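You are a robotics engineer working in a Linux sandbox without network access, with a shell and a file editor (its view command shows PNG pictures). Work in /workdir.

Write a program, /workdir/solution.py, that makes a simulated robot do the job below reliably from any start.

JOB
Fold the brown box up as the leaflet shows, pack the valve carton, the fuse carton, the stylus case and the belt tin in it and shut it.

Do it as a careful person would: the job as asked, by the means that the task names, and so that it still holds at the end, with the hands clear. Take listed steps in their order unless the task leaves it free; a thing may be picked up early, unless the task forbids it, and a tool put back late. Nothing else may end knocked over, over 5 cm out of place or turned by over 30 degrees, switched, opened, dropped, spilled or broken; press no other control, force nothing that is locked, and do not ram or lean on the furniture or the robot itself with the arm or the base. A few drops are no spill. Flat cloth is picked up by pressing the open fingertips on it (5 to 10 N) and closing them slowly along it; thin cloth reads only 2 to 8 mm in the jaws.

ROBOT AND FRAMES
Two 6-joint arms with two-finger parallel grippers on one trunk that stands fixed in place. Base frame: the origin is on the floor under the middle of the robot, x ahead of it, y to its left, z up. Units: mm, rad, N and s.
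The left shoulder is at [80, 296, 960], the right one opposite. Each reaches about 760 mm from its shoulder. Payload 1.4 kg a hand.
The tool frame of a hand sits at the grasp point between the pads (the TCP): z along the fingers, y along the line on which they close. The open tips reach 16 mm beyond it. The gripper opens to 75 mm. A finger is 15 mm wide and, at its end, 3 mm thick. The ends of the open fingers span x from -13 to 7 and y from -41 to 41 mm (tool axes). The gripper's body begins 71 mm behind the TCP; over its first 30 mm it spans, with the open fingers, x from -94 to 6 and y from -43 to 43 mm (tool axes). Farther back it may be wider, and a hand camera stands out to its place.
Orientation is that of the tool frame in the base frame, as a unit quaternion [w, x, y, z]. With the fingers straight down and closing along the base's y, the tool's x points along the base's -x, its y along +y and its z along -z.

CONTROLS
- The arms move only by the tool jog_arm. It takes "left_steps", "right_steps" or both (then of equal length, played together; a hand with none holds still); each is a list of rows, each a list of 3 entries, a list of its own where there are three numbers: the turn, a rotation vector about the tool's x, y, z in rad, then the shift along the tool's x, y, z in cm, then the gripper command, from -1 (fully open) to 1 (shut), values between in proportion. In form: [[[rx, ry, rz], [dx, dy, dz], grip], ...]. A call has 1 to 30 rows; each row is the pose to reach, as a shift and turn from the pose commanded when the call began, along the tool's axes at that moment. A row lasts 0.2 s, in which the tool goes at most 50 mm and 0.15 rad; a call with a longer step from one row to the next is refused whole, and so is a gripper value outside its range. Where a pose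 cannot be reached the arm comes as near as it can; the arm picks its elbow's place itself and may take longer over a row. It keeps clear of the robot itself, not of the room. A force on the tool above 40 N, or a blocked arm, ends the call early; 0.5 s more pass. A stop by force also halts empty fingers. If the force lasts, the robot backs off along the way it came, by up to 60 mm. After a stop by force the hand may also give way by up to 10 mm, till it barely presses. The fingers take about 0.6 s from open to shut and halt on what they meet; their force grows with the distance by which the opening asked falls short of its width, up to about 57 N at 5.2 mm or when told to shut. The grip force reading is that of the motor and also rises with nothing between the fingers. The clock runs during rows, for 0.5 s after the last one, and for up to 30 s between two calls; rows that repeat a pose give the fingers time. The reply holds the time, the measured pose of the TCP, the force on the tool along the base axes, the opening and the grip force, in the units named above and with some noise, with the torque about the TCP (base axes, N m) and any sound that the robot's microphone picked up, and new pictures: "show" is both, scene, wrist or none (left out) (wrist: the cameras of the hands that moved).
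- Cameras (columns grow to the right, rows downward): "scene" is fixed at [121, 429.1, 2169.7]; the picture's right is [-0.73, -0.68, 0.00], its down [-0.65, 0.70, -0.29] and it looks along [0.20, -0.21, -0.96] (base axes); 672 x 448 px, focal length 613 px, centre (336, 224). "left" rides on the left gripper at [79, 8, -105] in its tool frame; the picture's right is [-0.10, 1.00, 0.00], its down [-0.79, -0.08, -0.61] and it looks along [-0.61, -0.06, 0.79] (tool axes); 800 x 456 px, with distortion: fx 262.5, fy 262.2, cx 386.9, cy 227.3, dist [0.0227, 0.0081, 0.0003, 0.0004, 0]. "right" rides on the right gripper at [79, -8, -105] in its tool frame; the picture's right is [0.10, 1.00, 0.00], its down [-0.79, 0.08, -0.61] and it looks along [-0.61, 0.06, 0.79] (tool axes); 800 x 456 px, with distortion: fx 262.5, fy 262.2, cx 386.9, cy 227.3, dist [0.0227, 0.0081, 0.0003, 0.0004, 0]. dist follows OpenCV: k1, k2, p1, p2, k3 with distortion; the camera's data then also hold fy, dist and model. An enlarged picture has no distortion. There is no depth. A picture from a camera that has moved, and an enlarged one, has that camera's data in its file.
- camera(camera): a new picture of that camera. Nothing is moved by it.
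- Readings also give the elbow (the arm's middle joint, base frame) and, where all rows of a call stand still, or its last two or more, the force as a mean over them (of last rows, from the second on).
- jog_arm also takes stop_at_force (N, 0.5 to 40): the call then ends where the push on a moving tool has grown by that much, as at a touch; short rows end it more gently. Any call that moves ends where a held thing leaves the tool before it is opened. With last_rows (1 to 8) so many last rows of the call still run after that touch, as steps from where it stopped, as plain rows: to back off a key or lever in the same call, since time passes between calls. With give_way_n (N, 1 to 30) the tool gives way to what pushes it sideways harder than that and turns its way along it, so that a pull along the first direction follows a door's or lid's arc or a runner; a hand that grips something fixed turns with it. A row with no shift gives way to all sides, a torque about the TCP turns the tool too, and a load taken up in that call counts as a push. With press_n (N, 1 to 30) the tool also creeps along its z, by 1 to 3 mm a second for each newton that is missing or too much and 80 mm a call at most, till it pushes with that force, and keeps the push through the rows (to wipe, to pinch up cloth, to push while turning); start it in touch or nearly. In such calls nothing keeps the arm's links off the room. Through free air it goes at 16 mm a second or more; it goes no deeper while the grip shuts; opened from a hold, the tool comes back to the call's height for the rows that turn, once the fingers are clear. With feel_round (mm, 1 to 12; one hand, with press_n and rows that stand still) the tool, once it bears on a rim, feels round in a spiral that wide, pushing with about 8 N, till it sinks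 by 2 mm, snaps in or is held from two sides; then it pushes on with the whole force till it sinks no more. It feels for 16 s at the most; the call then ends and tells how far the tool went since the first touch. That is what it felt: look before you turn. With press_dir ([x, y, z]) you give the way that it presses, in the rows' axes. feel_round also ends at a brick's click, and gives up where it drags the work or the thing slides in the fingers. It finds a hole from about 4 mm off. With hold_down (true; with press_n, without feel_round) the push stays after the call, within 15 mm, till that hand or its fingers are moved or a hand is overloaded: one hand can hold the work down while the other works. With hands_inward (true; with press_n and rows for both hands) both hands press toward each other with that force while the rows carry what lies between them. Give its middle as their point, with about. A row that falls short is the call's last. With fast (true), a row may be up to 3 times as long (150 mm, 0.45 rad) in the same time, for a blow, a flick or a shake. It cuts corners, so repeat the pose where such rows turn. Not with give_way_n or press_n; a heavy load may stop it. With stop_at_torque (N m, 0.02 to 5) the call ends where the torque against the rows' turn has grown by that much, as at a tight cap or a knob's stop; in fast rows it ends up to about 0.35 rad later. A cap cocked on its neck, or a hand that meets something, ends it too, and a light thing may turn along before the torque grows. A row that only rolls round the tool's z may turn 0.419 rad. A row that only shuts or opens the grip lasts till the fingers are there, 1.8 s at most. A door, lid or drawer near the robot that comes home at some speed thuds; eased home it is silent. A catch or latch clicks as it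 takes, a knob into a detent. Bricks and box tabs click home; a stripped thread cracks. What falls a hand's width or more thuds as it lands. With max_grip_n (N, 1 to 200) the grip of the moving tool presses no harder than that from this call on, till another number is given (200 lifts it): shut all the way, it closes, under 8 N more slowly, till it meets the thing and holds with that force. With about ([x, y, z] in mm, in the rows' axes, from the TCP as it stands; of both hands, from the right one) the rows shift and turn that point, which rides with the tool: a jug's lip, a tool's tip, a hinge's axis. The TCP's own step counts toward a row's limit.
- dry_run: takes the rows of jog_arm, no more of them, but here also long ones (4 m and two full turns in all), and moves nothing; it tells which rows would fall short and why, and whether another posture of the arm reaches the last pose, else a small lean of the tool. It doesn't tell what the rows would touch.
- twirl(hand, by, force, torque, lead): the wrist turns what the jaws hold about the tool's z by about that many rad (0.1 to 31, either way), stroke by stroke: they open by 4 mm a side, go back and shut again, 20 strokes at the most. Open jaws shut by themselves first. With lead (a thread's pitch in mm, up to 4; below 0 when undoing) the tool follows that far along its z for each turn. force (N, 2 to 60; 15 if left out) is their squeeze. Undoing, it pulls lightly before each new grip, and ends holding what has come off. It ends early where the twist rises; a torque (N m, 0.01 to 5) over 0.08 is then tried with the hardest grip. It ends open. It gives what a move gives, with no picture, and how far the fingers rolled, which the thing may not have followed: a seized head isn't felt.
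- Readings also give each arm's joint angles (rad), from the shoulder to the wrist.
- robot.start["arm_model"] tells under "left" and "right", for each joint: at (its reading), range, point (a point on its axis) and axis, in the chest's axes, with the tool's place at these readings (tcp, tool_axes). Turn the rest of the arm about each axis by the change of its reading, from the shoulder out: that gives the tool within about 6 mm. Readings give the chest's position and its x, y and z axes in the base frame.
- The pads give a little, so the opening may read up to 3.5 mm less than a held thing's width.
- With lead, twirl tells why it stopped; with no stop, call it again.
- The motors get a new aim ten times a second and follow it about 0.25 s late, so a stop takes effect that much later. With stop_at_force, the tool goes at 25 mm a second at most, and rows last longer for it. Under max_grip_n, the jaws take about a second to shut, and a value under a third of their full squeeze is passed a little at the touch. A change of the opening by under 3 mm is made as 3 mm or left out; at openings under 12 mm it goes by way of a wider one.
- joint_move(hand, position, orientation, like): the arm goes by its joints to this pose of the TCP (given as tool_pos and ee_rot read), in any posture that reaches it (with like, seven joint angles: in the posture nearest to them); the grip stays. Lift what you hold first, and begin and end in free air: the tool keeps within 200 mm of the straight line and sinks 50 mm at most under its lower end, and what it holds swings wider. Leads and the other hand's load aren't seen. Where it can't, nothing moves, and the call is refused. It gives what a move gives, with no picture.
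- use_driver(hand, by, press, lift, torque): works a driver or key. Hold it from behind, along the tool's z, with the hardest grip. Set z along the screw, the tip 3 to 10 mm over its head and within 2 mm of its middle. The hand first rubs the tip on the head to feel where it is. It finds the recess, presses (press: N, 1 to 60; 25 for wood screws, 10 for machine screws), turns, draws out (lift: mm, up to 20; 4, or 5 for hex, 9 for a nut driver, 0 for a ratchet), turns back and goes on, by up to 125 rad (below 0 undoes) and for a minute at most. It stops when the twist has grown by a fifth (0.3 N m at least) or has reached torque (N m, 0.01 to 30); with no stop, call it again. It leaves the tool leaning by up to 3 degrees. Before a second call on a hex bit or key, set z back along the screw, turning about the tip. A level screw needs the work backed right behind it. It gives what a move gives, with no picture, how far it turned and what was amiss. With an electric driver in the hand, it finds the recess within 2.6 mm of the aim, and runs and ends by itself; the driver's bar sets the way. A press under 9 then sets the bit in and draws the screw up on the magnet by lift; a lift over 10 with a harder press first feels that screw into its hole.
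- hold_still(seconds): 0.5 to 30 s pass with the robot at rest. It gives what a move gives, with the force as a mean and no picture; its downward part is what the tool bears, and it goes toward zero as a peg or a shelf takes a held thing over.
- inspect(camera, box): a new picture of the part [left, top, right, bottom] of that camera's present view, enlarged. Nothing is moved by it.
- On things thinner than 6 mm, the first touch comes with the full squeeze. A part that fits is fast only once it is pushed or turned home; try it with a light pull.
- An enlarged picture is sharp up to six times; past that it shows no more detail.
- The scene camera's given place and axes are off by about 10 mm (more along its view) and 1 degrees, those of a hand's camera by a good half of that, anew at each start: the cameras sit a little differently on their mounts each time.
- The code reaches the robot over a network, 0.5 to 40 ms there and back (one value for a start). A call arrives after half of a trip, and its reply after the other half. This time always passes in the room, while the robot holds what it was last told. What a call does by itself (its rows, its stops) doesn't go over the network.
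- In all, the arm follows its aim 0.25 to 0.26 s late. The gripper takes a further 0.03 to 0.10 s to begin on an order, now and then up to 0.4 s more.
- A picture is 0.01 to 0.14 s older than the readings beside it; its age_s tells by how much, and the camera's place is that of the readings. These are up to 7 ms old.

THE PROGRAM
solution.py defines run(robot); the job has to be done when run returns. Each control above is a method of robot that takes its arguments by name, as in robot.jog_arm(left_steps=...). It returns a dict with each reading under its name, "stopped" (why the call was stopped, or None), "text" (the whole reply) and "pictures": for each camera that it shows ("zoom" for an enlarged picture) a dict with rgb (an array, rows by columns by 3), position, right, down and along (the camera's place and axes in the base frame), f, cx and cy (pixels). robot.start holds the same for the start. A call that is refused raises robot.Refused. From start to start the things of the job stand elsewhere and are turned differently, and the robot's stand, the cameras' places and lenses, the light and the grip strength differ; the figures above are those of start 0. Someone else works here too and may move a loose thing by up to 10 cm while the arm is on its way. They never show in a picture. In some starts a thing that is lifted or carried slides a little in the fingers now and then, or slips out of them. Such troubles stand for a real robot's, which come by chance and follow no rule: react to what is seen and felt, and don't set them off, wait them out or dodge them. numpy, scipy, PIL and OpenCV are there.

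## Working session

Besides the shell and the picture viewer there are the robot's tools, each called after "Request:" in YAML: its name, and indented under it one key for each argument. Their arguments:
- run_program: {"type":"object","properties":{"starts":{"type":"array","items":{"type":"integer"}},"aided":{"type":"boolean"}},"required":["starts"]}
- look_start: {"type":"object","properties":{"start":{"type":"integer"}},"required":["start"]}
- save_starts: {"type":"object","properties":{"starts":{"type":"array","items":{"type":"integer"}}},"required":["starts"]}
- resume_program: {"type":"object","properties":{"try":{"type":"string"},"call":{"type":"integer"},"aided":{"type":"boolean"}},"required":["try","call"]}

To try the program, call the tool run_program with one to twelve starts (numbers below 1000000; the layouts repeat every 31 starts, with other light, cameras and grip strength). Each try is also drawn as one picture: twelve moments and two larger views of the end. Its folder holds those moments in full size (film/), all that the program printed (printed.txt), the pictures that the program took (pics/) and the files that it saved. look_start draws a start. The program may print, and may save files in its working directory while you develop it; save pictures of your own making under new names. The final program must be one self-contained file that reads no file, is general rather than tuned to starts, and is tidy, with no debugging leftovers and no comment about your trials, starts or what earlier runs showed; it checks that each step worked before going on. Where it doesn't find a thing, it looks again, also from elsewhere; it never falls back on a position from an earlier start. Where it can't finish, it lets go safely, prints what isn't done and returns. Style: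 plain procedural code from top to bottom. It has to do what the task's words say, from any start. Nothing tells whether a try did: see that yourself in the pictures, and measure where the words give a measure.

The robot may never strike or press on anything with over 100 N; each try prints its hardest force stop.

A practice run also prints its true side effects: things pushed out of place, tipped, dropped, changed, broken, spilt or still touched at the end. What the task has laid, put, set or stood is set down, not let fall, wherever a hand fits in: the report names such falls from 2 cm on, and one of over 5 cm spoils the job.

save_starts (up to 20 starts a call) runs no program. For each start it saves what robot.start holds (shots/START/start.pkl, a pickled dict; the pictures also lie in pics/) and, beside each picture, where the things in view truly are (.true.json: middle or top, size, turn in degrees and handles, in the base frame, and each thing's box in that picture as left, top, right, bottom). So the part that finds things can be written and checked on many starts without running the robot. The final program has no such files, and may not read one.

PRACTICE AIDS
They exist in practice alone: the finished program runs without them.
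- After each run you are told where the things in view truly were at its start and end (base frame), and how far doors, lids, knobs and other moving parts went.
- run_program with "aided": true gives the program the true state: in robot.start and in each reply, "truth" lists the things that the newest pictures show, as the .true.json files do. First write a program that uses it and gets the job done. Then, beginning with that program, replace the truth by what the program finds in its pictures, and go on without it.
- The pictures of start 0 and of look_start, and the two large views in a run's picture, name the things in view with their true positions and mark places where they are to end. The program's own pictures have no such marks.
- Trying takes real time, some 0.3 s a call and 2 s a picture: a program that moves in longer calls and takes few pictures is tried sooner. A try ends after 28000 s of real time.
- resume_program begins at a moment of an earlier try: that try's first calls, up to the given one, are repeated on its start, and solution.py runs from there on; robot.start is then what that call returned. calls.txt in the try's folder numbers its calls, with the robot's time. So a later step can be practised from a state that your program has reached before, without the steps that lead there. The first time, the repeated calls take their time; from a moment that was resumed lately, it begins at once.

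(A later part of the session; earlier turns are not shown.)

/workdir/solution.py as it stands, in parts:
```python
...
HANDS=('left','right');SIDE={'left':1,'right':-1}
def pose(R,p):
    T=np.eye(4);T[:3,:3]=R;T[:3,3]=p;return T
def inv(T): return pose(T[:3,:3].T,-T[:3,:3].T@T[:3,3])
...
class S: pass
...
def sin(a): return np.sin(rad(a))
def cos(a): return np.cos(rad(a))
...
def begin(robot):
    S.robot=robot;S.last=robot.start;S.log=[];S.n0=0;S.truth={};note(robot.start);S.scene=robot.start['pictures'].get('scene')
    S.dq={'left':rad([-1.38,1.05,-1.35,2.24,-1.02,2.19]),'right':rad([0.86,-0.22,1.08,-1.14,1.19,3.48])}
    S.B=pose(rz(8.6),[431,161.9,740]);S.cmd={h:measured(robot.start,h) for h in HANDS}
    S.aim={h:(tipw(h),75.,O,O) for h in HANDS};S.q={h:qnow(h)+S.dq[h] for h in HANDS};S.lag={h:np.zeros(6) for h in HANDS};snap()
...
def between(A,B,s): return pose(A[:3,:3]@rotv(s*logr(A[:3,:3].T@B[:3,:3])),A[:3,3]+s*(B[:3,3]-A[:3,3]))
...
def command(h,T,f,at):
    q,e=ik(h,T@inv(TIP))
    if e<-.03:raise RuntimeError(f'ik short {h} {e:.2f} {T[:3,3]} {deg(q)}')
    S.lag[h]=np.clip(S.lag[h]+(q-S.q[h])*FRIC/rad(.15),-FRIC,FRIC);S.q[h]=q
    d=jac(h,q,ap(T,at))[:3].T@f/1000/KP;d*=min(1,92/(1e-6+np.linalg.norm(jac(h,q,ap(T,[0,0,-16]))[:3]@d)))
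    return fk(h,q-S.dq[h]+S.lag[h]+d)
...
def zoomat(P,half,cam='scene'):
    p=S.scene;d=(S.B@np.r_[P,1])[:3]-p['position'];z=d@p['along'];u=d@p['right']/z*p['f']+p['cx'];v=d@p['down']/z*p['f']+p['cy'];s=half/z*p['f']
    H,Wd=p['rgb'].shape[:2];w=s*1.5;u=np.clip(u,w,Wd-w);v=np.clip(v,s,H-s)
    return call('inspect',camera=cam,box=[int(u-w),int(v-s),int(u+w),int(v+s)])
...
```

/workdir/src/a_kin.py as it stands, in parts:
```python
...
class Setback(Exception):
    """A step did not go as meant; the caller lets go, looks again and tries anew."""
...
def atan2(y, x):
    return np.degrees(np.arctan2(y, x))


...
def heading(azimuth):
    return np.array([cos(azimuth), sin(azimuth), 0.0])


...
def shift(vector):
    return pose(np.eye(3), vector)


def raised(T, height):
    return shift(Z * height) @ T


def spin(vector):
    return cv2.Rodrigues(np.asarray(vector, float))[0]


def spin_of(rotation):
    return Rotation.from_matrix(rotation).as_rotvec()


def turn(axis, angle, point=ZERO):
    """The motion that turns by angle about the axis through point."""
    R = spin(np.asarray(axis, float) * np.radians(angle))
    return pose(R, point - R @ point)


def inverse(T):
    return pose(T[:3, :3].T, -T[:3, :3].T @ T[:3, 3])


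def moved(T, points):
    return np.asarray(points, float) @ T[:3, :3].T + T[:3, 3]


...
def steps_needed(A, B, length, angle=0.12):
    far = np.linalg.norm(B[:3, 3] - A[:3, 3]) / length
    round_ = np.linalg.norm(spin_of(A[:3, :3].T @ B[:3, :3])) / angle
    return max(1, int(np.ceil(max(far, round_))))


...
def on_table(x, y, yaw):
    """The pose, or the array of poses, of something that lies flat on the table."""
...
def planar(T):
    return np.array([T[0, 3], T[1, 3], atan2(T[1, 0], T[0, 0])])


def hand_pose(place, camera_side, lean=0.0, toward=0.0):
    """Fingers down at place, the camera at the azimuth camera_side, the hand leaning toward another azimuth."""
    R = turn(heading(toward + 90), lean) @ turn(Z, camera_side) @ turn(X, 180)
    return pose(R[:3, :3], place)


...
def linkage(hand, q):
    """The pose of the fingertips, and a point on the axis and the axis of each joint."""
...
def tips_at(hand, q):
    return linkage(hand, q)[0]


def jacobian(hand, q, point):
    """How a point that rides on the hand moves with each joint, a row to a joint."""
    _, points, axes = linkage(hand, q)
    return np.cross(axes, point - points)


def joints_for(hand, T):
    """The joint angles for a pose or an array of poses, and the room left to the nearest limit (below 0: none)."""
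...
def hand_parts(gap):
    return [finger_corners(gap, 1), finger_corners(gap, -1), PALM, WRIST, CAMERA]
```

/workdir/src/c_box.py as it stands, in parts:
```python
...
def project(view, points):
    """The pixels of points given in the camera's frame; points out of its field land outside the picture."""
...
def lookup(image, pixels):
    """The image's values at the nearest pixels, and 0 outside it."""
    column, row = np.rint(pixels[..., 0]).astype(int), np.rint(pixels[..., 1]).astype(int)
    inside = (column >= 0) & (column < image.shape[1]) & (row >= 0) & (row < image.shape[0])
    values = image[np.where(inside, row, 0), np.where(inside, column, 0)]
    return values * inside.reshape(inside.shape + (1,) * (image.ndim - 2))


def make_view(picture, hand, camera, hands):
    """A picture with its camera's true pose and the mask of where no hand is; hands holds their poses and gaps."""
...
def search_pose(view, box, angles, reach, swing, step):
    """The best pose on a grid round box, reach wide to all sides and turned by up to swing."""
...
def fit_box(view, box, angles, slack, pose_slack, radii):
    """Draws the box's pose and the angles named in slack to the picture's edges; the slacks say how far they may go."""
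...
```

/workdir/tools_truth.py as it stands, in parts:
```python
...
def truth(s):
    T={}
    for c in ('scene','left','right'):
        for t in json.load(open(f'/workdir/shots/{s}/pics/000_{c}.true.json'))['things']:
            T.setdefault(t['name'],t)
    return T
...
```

```bash
cd /workdir; cat > src/b_move.py <<'E'
# ---------------------------------------------------------------- moving

WORLD = np.eye(4)
OPEN = 75.0


def way(T, gap=None, force=ZERO, at=ZERO, rows=1, stride=30):
    """A waypoint: a pose, the opening, the force put on the work and where on the hand it acts, and the pace."""
    return SimpleNamespace(pose=T, gap=gap, force=np.asarray(force, float), at=np.asarray(at, float), rows=rows,
                           stride=stride)


def ask(control, **arguments):
    try:
        reply = getattr(S.robot, control)(**arguments)
    except S.robot.Refused as refusal:
        raise Setback(f'{control} was refused: {refusal}')
    if 'left_tool_pos' in reply:
        S.reading = reply
    S.heard += str(reply.get('heard', ''))
    return reply


def read_pose(hand):
    rotation = Rotation.from_quat(np.roll(S.reading[hand + '_ee_rot'], -1)).as_matrix()
    return pose(rotation, S.reading[hand + '_tool_pos']) @ TCP_TO_TIPS


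def read_joints(hand):
    return joints_for(hand, read_pose(hand))[0]


def true_pose(hand):
    return tips_at(hand, read_joints(hand) + S.offset[hand])


def opening(hand):
    return S.reading[hand + '_finger_gap']


def squeeze(hand):
    return S.reading[hand + '_gripper_force']


def aim(hand):
    """The pose last aimed at, in the box frame."""
    return inverse(S.box) @ S.aim[hand].pose


def take_over(hand, gap):
    """After a stop, the arm holds the pose that it has got to."""
    S.command[hand], S.joints[hand] = read_pose(hand), read_joints(hand) + S.offset[hand]
    S.aim[hand], S.lag[hand] = way(true_pose(hand), gap), np.zeros(6)


def command_for(hand, T, force, at):
    """The pose to command so that the soft arm, with its offsets and its friction, is at T and pushes with force."""
    q, room = joints_for(hand, T)
    if room < -0.02:
        raise Setback(f'the {hand} arm does not reach {np.round(T[:3, 3])}')
    S.lag[hand] = np.clip(S.lag[hand] + (q - S.joints[hand]) * FRICTION_LAG / FRICTION_LAG[0], -FRICTION_LAG, FRICTION_LAG)
    S.joints[hand] = q
    bend = jacobian(hand, q, moved(T, at)) @ force / STIFFNESS
    bend *= min(1, 92 / (1e-6 + np.linalg.norm(bend @ jacobian(hand, q, T[:3, 3]))))
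    return tips_at(hand, np.clip(q - S.offset[hand] + S.lag[hand] + bend, LOWEST + 0.003, HIGHEST - 0.003))


def rows_for(hand, waypoints, frame):
    rows, last = [], S.command[hand]
    for point in waypoints:
        start = S.aim[hand]
        end = way(frame @ point.pose, start.gap if point.gap is None else point.gap, frame[:3, :3] @ point.force, point.at)
        count = max(point.rows, steps_needed(start.pose, end.pose, point.stride))
        for share in np.arange(1, count + 1) / count:
            target = command_for(hand, between(start.pose, end.pose, share), start.force + share * (end.force - start.force),
                                 start.at + share * (end.at - start.at))
            parts = steps_needed(last, target, 44, 0.14)
            gap = start.gap + share * (end.gap - start.gap)
            rows += [(between(last, target, (part + 1) / parts), gap) for part in range(parts)]
            last = target
        S.aim[hand] = end
    return rows


def play(left=None, right=None, frame=None, grip=200):
    """Takes one hand or both through waypoints, given in the box frame unless another frame is named."""
    frame = S.box if frame is None else frame
    before = dict(S.aim)
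    try:
        rows = {hand: rows_for(hand, points, frame) for hand, points in zip(HANDS, (left, right)) if points}
    except Setback:
        S.aim = before
        raise
    count = max(len(own) for own in rows.values())
    for first in range(0, count, 30):
        steps = {}
        for hand, own in rows.items():
            batch = (own + own[-1:] * count)[first:min(first + 30, count)]
            origin = TCP_TO_TIPS @ inverse(S.command[hand])
            changes = [(origin @ T @ inverse(TCP_TO_TIPS), gap) for T, gap in batch]
            steps[hand + '_steps'] = [[spin_of(T[:3, :3]).tolist(), (T[:3, 3] / 10).tolist(),
                                       float(np.clip(1 - 2 * gap / OPEN, -1, 1))] for T, gap in changes]
            S.command[hand] = batch[-1][0]
        reply = ask('jog_arm', max_grip_n=grip, **steps)
        short = [text for key, text in reply.items() if 'out of reach' in key]
        if reply['stopped'] or short:
            for hand in HANDS if reply['stopped'] else rows:
                take_over(hand, S.aim[hand].gap)
                S.adrift.add(hand)
            raise Setback(f"a move ended early: {reply['stopped'] or short[0]}")


def move(hand, waypoints, **options):
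    play(**{hand: waypoints}, **options)


def outward(hand, place):
    """The azimuth from the shoulder to a place."""
    return atan2(place[1] - SHOULDER[hand][1], place[0] - SHOULDER[hand][0])


def eased(hand, T):
    """The pose T, leaning toward the shoulder or away from it as little as the arm needs to reach it."""
    axis = heading(outward(hand, T[:3, 3]) + 90)
    for lean in (0, -5, 5, -10, 10, -15, 15, -20, 20, -30, 30, -40, -50):
        leaning = turn(axis, lean, T[:3, 3]) @ T
        if joints_for(hand, leaning)[1] > 0.06:
            return leaning
    return T


def at_height(hand, T, height):
    return eased(hand, raised(T, max(0, TABLE + height - T[2, 3])))


def travel(hand, goal, gap=None, height=100, frame=None):
    """Up to a clear height, over to above the goal by the joints, and down to the goal."""
    goal = (S.box if frame is None else frame) @ goal
    first, last = at_height(hand, S.aim[hand].pose, height), at_height(hand, goal, height)
    q_first, q_last = joints_for(hand, first)[0], joints_for(hand, last)[0]
    count = int(abs(q_last - q_first).max() / 0.3) + 1
    over = [tips_at(hand, q_first + (q_last - q_first) * k / count) for k in range(1, count + 1)]
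    path = [way(first)] + [way(at_height(hand, T, height - 5), gap, stride=40) for T in over] + [way(goal), way(goal)]
    move(hand, path, frame=WORLD)


def rest_pose(hand):
    return hand_pose([250, 370 * SIDE[hand], TABLE + 220], 180)


def anchor(hand, T):
    """Goes to T in free air by an absolute move, after which the pose commanded is known exactly."""
    q = joints_for(hand, T)[0]
    target = tips_at(hand, q - S.offset[hand])
    tcp = target @ inverse(TCP_TO_TIPS)
    ask('joint_move', hand=hand, position=tcp[:3, 3].tolist(), like=np.insert(q - S.offset[hand], 2, 0).tolist(),
        orientation=np.roll(Rotation.from_matrix(tcp[:3, :3]).as_quat(), 1).tolist())
    S.command[hand], S.joints[hand], S.aim[hand] = target, q, way(T, S.aim[hand].gap)
    S.lag[hand] = np.zeros(6)
    S.adrift.discard(hand)


def park(hand, height=200):
    if np.linalg.norm(S.aim[hand].pose[:3, 3] - rest_pose(hand)[:3, 3]) > 20:
        travel(hand, rest_pose(hand), OPEN, height, WORLD)
    if hand in S.adrift:
        anchor(hand, rest_pose(hand))


E
cat > src/d_survey.py <<'E'
# ---------------------------------------------------------------- calibration and the map of the table

FLAT = {name: 0.0 for name in NAMES[1:]}
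MAP_CELL = 4.0
MAP_X, MAP_Y = np.meshgrid(np.arange(100, 900, MAP_CELL), np.arange(-600, 800, MAP_CELL), indexing='ij')


def small_motion(values):
    return pose(spin(np.radians(values[3:])), values[:3])


def snapshot(hand):
    """A picture, with the readings of both arms and the camera's nominal seat on the hand."""
    picture = ask('camera', camera=hand)['pictures'][hand]
    axes = Rotation.from_matrix(np.array([picture['right'], picture['down'], picture['along']]).T).as_matrix()
    return SimpleNamespace(hand=hand, picture=picture, joints={name: read_joints(name) for name in HANDS},
                           gaps={name: opening(name) for name in HANDS},
                           seat=inverse(read_pose(hand)) @ pose(axes, picture['position']))


def camera_pose(shot, offset, mount):
    return tips_at(shot.hand, shot.joints[shot.hand] + offset) @ shot.seat @ small_motion(mount)


def view_of(shot):
    hands = {name: (tips_at(name, shot.joints[name] + S.offset[name]), shot.gaps[name]) for name in HANDS}
    return make_view(shot.picture, shot.hand, camera_pose(shot, S.offset[shot.hand], S.mount[shot.hand]), hands)


def fingertip_corners(shot, mount):
    corners = [(6, sign * (shot.gaps[shot.hand] / 2 + 1.1), 0) for sign in (-1, 1)]
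    return moved(inverse(shot.seat @ small_motion(mount)), corners)


def find_fingertips(shots, view):
    """The pixels of the two open fingertips, which stay dark while the scene behind them changes."""
    bright = np.percentile([shot.picture['rgb'].max(2) for shot in shots], 70, axis=0).astype('f4')
    tips = []
    for column, row in np.rint(project(view, fingertip_corners(shots[0], np.zeros(6)))).astype(int):
        patch = cv2.resize(bright[row - 30:row + 45, column - 30:column + 31], None, fx=4, fy=4, interpolation=cv2.INTER_CUBIC)
        dark = patch < (np.percentile(patch[-60:], 12) + np.median(patch[:60])) / 2
        labels = cv2.connectedComponents(dark.astype('u1'))[1]
        rows, columns = np.nonzero(labels == np.bincount(labels[-8:][dark[-8:]], minlength=1).argmax())
        top = rows < rows.min() + 10
        tips.append((np.array([columns[top].mean(), rows[top].mean()]) + 0.5) / 4 + [column - 30.5, row - 30.5])
    return np.array(tips)


def solve_calibration(shots, fingertips, moved_at):
    """The joints' offsets, the cameras' seats and the blank's pose (anew from shot moved_at on) that suit the shots."""
    def misfit(values):
        arms = dict(zip(HANDS, values[:24].reshape(2, 12)))
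        errors = [values[:24] / np.tile([2.5] * 6 + [4] * 3 + [0.6] * 3, 2), (values[24:27] - values[27:]) / 100]
        for index, shot in enumerate(shots):
            camera = camera_pose(shot, np.radians(arms[shot.hand][:6]), arms[shot.hand][6:])
            error = inverse(camera @ shot.seen) @ on_table(*(values[24:27] if index < moved_at else values[27:]))
            errors.append(shot.weights @ np.r_[error[:3, 3], np.degrees(spin_of(error[:3, :3]))])
        for hand, (shot, view, pixels) in fingertips.items():
            errors.append((project(view, fingertip_corners(shot, arms[hand][6:])) - pixels).ravel())
        return np.concatenate(errors)

    start = [np.r_[np.degrees(S.offset[hand]), S.mount[hand]] for hand in HANDS] + [planar(S.box)] * 2
    return least_squares(misfit, np.concatenate(start), loss='soft_l1', f_scale=3, max_nfev=12, ftol=1e-4)


def calibrate(shots, fingertips):
    best = solve_calibration(shots, fingertips, 0)
    if best.cost > 12 * len(shots) + 20:
        other = min((solve_calibration(shots, fingertips, k) for k in range(1, len(shots))), key=lambda fit: fit.cost, default=best)
        best = other if other.cost < best.cost - 20 else best
    for hand, values in zip(HANDS, best.x[:24].reshape(2, 12)):
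        S.offset[hand], S.mount[hand] = np.radians(values[:6]), values[6:]
        q = joints_for(hand, S.command[hand])[0] - S.lag[hand] + S.offset[hand]
        S.joints[hand], S.aim[hand] = q, way(tips_at(hand, q), S.aim[hand].gap)
    S.box = on_table(*best.x[27:])
    return best.cost


def sight_blank(hand, searches):
    """A shot in which the flat blank was found, with its pose in the camera and how sure that is; or None."""
    shot = snapshot(hand)
    view = view_of(shot)
    for reach, swing, step in searches:
        guess = search_pose(view, S.box, FLAT, reach, swing, step)
        fit = fit_box(view, guess, FLAT, {}, [30, 30, 30, 5, 5, 8], (24, 24, 16, 12, 8, 5, 4, 3, 3)[0 if step > 5 else 3:])
        if fit.match > 0.6 and fit.support > 80:
            _, points, axes = linkage(hand, shot.joints[hand])
            play_of_joints = np.c_[np.cross(axes, fit.box[:3, 3] - points) @ fit.box[:3, :3], np.degrees(axes @ fit.box[:3, :3])]
            spread = 0.0025 ** 2 * play_of_joints.T @ play_of_joints + np.linalg.inv(fit.known) + np.diag([0.2] * 3 + [0.003] * 3)
            shot.seen, shot.weights = inverse(view.pose) @ fit.box, np.linalg.cholesky(np.linalg.inv(spread)).T
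            S.box = on_table(*planar(fit.box))
            return shot
    return None


def viewpoint(hand, target, roll=0, lean=0, sideways=0, height=180, farthest=600):
    """A reachable pose from which the hand's camera sees the target in the free part of its picture."""
    azimuth = outward(hand, target)
    for extra in (0, -8, 8, -16, 16, -24, -32, -40):
        T = turn(heading(azimuth), sideways) @ hand_pose(ZERO, azimuth + 180 + roll, lean + extra, azimuth)
        eye, ray = moved(T, [79, 0, -121]), T[:3, :3] @ [-sin(20), 0, cos(20)]
        T = shift(target - eye + ray * (TABLE + height + eye[2] - target[2]) / ray[2]) @ T
        T = shift(X * min(0, farthest - moved(T, np.vstack(hand_parts(OPEN)))[:, 0].max())) @ T
        if joints_for(hand, T)[1] > 0.1 and T[0, 3] > 200:
            return T
    return None


def find_blank():
    """The first sight of the blank, from high up and from several places if need be."""
    for y, roll in ((170, 0), (260, 45), (60, -45), (330, 0), (0, 0)):
        S.box = on_table(450, y, 0)
        travel('left', viewpoint('left', S.box[:3, 3], roll, height=270), OPEN, 220, WORLD)
        shot = sight_blank('left', [(200, 65, 10)])
        if shot:
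            return shot
    raise Setback('the flat box was not found')


def take_calibration_shots(hand, shots, fingertips, postures):
    for roll, lean, sideways, height in postures:
        own = [shot for shot in shots if shot.hand == hand]
        T = viewpoint(hand, moved(S.box, [0, 10 + 40 * SIDE[hand], 0]), roll, lean, sideways, height)
        if T is not None:
            travel(hand, T, OPEN, 130, WORLD)
            shot = sight_blank(hand, [(80, 10, 8) if len(own) < 2 else (24, 4, 4), (140, 40, 10)])
            if shot:
                shots.append(shot)
                calibrate(shots, fingertips)
    own = [shot for shot in shots if shot.hand == hand]
    if len(own) < 4:
        raise Setback(f'the {hand} camera saw the flat box too seldom')
    fingertips[hand] = (own[0], view_of(own[0]), find_fingertips(own, view_of(own[0])))
    calibrate(shots, fingertips)


def table_picture(shots):
    """The table from above, put together from the shots: colours against that of the mat, and where the blank lay."""
    layers = []
    for shot in shots:
        view = view_of(shot)
        cells = np.dstack([MAP_X, MAP_Y, MAP_X * 0 + TABLE])
        pixels = project(view, moved(inverse(view.pose), cells))
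        blank = np.zeros(MAP_X.shape, 'u1')
        for panel in PANELS.values():
            corners = moved(view.pose @ shot.seen, np.c_[panel.outline, np.zeros(len(panel.outline))])
            cv2.fillPoly(blank, [np.rint(map_cell(corners)).astype('i4')], 1)
        apart = cv2.distanceTransform(1 - blank, cv2.DIST_L2, 3) * MAP_CELL
        steep = np.linalg.norm(cells - view.pose[:3, 3], axis=2) < 2.6 * (view.pose[2, 3] - TABLE)
        shows = (lookup(view.room, pixels) > 8) & steep
        colour = lookup(cv2.GaussianBlur(view.rgb, (0, 0), 1), pixels) + 3
        round_blank = colour[shows & (apart > 8) & (apart < 40)]
        brown = round_blank[:, 0] / round_blank[:, 2]
        colour = colour / np.median(round_blank[brown <= np.median(brown)], 0)
        colour[apart < 9] = 1
        layers.append(np.ma.array(colour, mask=np.repeat(~shows[..., None], 3, 2)))
    layers = np.ma.array(layers)
    return np.ma.median(layers, 0).filled(np.nan)


def map_cell(points):
    return np.stack([points[..., 1] - MAP_Y[0, 0], points[..., 0] - MAP_X[0, 0]], -1) / MAP_CELL


def map_table(shots):
    """Finds the table's near and left edge, the foot of the leaflet, and how far each place is from the board."""
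    colour = table_picture(shots)
    S.table_picture = colour


def survey():
    for hand in HANDS:
        anchor(hand, rest_pose(hand))
    shots, fingertips = [find_blank()], {}
    calibrate(shots, fingertips)
    take_calibration_shots('left', shots, fingertips, [(-80, -10, 0, 230), (80, -10, 0, 230), (95, 0, -25, 130),
                                                       (20, -35, 0, 130), (-95, 0, 25, 130), (0, 22, 0, 130),
                                                       (-30, -15, -35, 120), (30, -15, 35, 120)])
    park('left')
    take_calibration_shots('right', shots, fingertips, [(0, 0, 0, 250), (-75, -20, 0, 220), (75, -20, 0, 220),
                                                        (90, -45, 0, 120), (0, -10, 0, 130), (-30, -25, 30, 130),
                                                        (40, -25, -30, 130)])
    park('right')
    S.shots = shots
    map_table(shots)


E
cat > src/z_run.py <<'E'
def begin(robot):
    S.robot, S.reading, S.heard, S.adrift = robot, robot.start, '', set()
    S.offset = {hand: np.zeros(6) for hand in HANDS}
    S.mount = {hand: np.zeros(6) for hand in HANDS}
    S.command, S.joints, S.aim, S.lag = {}, {}, {}, {}
    for hand in HANDS:
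        take_over(hand, OPEN)
    S.angles = dict(FLAT)


def run(robot):
    begin(robot)
    survey()
E
cat > dev/hooks.py <<'E'


# ======== development only
import pickle, time, traceback
np.set_printoptions(precision=1, suppress=True, linewidth=200)
D = SimpleNamespace(calls=0, truth={}, log=[], t0=time.time(), marks={})
_ask, _run, _calibrate = ask, run, calibrate
def ask(control, **k):
    D.calls += 1
    r = _ask(control, **k)
    for t in r.get('truth', []): D.truth[t['name']] = t
    if r.get('heard'): print('   heard', r['heard'])
    return r
def state():
    return pickle.loads(pickle.dumps({k: v for k, v in vars(S).items() if k not in ('robot', 'shots', 'table_picture')}))
def calibrate(shots, tips):
    c = _calibrate(shots, tips); D.cost = c; D.tips = tips; return c
def run(robot):
    try: _run(robot)
    except Exception: print(traceback.format_exc()[-900:])
    print('calls', D.calls, f'real {time.time()-D.t0:.0f}s cpu {time.process_time():.0f}s')
    if hasattr(S, 'shots'):
        print('shots', len(S.shots), f'cost {D.cost:.0f}', planar(S.box), *[np.r_[np.degrees(S.offset[h]), S.mount[h]] for h in HANDS], *[(true_pose(h) - S.aim[h].pose)[:3, 3] for h in HANDS])
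        pickle.dump((state(), S.shots), open('survey.pkl', 'wb'))
E
cat > dev/simbot.py <<'E'
"""kinematic stand-in that draws the box model: catches Python, reach and planning errors"""
E
cat > mk2.sh <<'E'
#!/bin/bash
cd /workdir; cat src/*.py "$@" > solution.py; python3 -m py_compile solution.py; python3 -m pyflakes solution.py 2>/dev/null | head
E
chmod +x mk2.sh; ./mk2.sh dev/hooks.py; python3 - <<'E'
exec(open('/workdir/solution.py').read())
S.offset={h:np.zeros(6) for h in HANDS}
q=np.array([.2,.36,1.5,1.25,1.57,.2])
for h in HANDS:
    T=tips_at(h,q);print(T[:3,3],joints_for(h,T),joints_for(h,np.array([T,T]))[1],joints_for(h,rest_pose(h)))
for B in ((450,170,0),(357,230,-8),(544,254,30),(442,9,-7),(520,294,29)):
    S.box=on_table(*B)
    for h,P in (('left',[(0,0,0,270),(-80, -10, 0, 230), (80, -10, 0, 230), (95, 0, -25, 130),(20, -35, 0, 130), (-95, 0, 25, 130), (0, 22, 0, 130),(-30, -15, -35, 120), (30, -15, 35, 120)]),('right',[(0, 0, 0, 250), (-75, -20, 0, 220), (75, -20, 0, 220),(90, -45, 0, 120), (0, -10, 0, 130), (-30, -25, 30, 130),(40, -25, -30, 130)])):
        print(B,h,*[None if T is None else (T[:3,3]-[0,0,740]).astype(int) for T in (viewpoint(h,moved(S.box,[0,10+40*SIDE[h],0]),*p) for p in P)])
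E
```

```text
[381.6 225.8 937.2] (array([0.2, 0.4, 1.5, 1.2, 1.6, 0.2]), np.float64(0.28600000000000114)) [0.3 0.3] (array([-0.3, -0.1,  1.9,  1.3,  1.6, -0.3]), np.float64(0.22984222136939492))
[ 381.6 -225.8  937.2] (array([0.2, 0.4, 1.5, 1.2, 1.6, 0.2]), np.float64(0.28600000000000114)) [0.3 0.3] (array([-0.3, -0.1,  1.9,  1.3,  1.6, -0.3]), np.float64(0.22984222136939492))
(450, 170, 0) left [345 241 269] [411 278 230] [391 181 230] [460 263 130] [325 235 130] [442 176 130] [451 219 130] [406 330 120] [366 135 120]
(450, 170, 0) right [356  34 250] [349 102 220] [424  36 219] [390  32 120] [410  95 130] [434  31 130] [350 112 130]
(357, 230, -8) left [257 286 269] [317 332 230] [311 233 230] [368 323 130] [238 277 130] [362 235 130] [383 278 130] [305 383 120] [292 184 120]
(357, 230, -8) right [281  78 250] [261 144 219] [348  93 219] [315  83 120] [322 148 130] [358  91 130] [260 154 130]
(544, 254, 30) left [363 298 270] [469 347 230] [469 247 230] [501 341 130] [393 287 130] [500 253 130] [501 297 130] [454 397 120] [453 197 120]
(544, 254, 30) right [375  34 250] [385 141 220] [482  50 220] [496 122 120] [474 138 130] [501  98 130] [417 144 130]
(442, 9, -7) left [315 140 270] [432 127 230] [379  42 230] [470  95 130] [336 116 130] [425  20 130] [433  67 130] [445 177 120] [340   8 120]
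(442, 9, -7) right [361 -77 249] [332 -36 219] [ 392 -117  219] [ 357 -113  120] [408 -42 130] [ 400 -123  130] [334 -26 130]
(520, 294, 29) left [389 328 269] [442 383 230] [450 283 230] [493 382 130] [371 316 130] [500 293 130] [478 336 130] [422 431 120] [439 232 120]
(520, 294, 29) right [363  63 250] [367 170 220] [468  85 220] [478 158 120] [422 133 130] [464 105 130] [398 175 130]
```

```bash
cd /workdir; ls; wc -l src/* dev/*.py
```

```text
__pycache__
dev
fit0.py
geo.py
mk.sh
mk2.sh
pics
rect0.py
runs
shots
solution.py
src
start0
tools_truth.py
   206 src/a_kin.py
   169 src/b_move.py
   273 src/c_box.py
   187 src/d_survey.py
    13 src/z_run.py
    82 dev/base.py
    21 dev/cal1.py
    25 dev/cal2.py
     3 dev/cal_s2.py
     8 dev/crop.py
    16 dev/e1.py
    16 dev/e10.py
    15 dev/e11.py
    12 dev/e12.py
    15 dev/e13.py
     5 dev/e14.py
    16 dev/e15.py
    10 dev/e16.py
     4 dev/e17.py
    18 dev/e18.py
     9 dev/e19.py
    11 dev/e2.py
    14 dev/e20.py
    26 dev/e21.py
     4 dev/e22.py
    22 dev/e23.py
    29 dev/e24.py
    19 dev/e3.py
    21 dev/e4.py
     7 dev/e5.py
    32 dev/e6.py
     9 dev/e7.py
     8 dev/e8.py
    13 dev/e9.py
    38 dev/exp.py
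    37 dev/flap.py
    57 dev/flatfit.py
    34 dev/fw.py
    43 dev/fw2.py
    17 dev/grip_shape.py
    24 dev/hooks.py
    41 dev/kin.py
    34 dev/kin0.py
    25 dev/lid.py
    31 dev/lid2.py
    34 dev/lid3.py
    62 dev/lid4.py
    62 dev/lid4_ok.py
    23 dev/mock.py
     8 dev/mont.py
    71 dev/ops.py
    70 dev/ops2.py
    48 dev/pin.py
    17 dev/reach.py
    12 dev/rect.py
     4 dev/res.py
     4 dev/resume.py
     7 dev/show.py
     1 dev/simbot.py
    20 dev/stiff.py
    15 dev/survey.py
    26 dev/t_first.py
    37 dev/t_track.py
    82 dev/x.py
    95 dev/y.py
  2417 total
```

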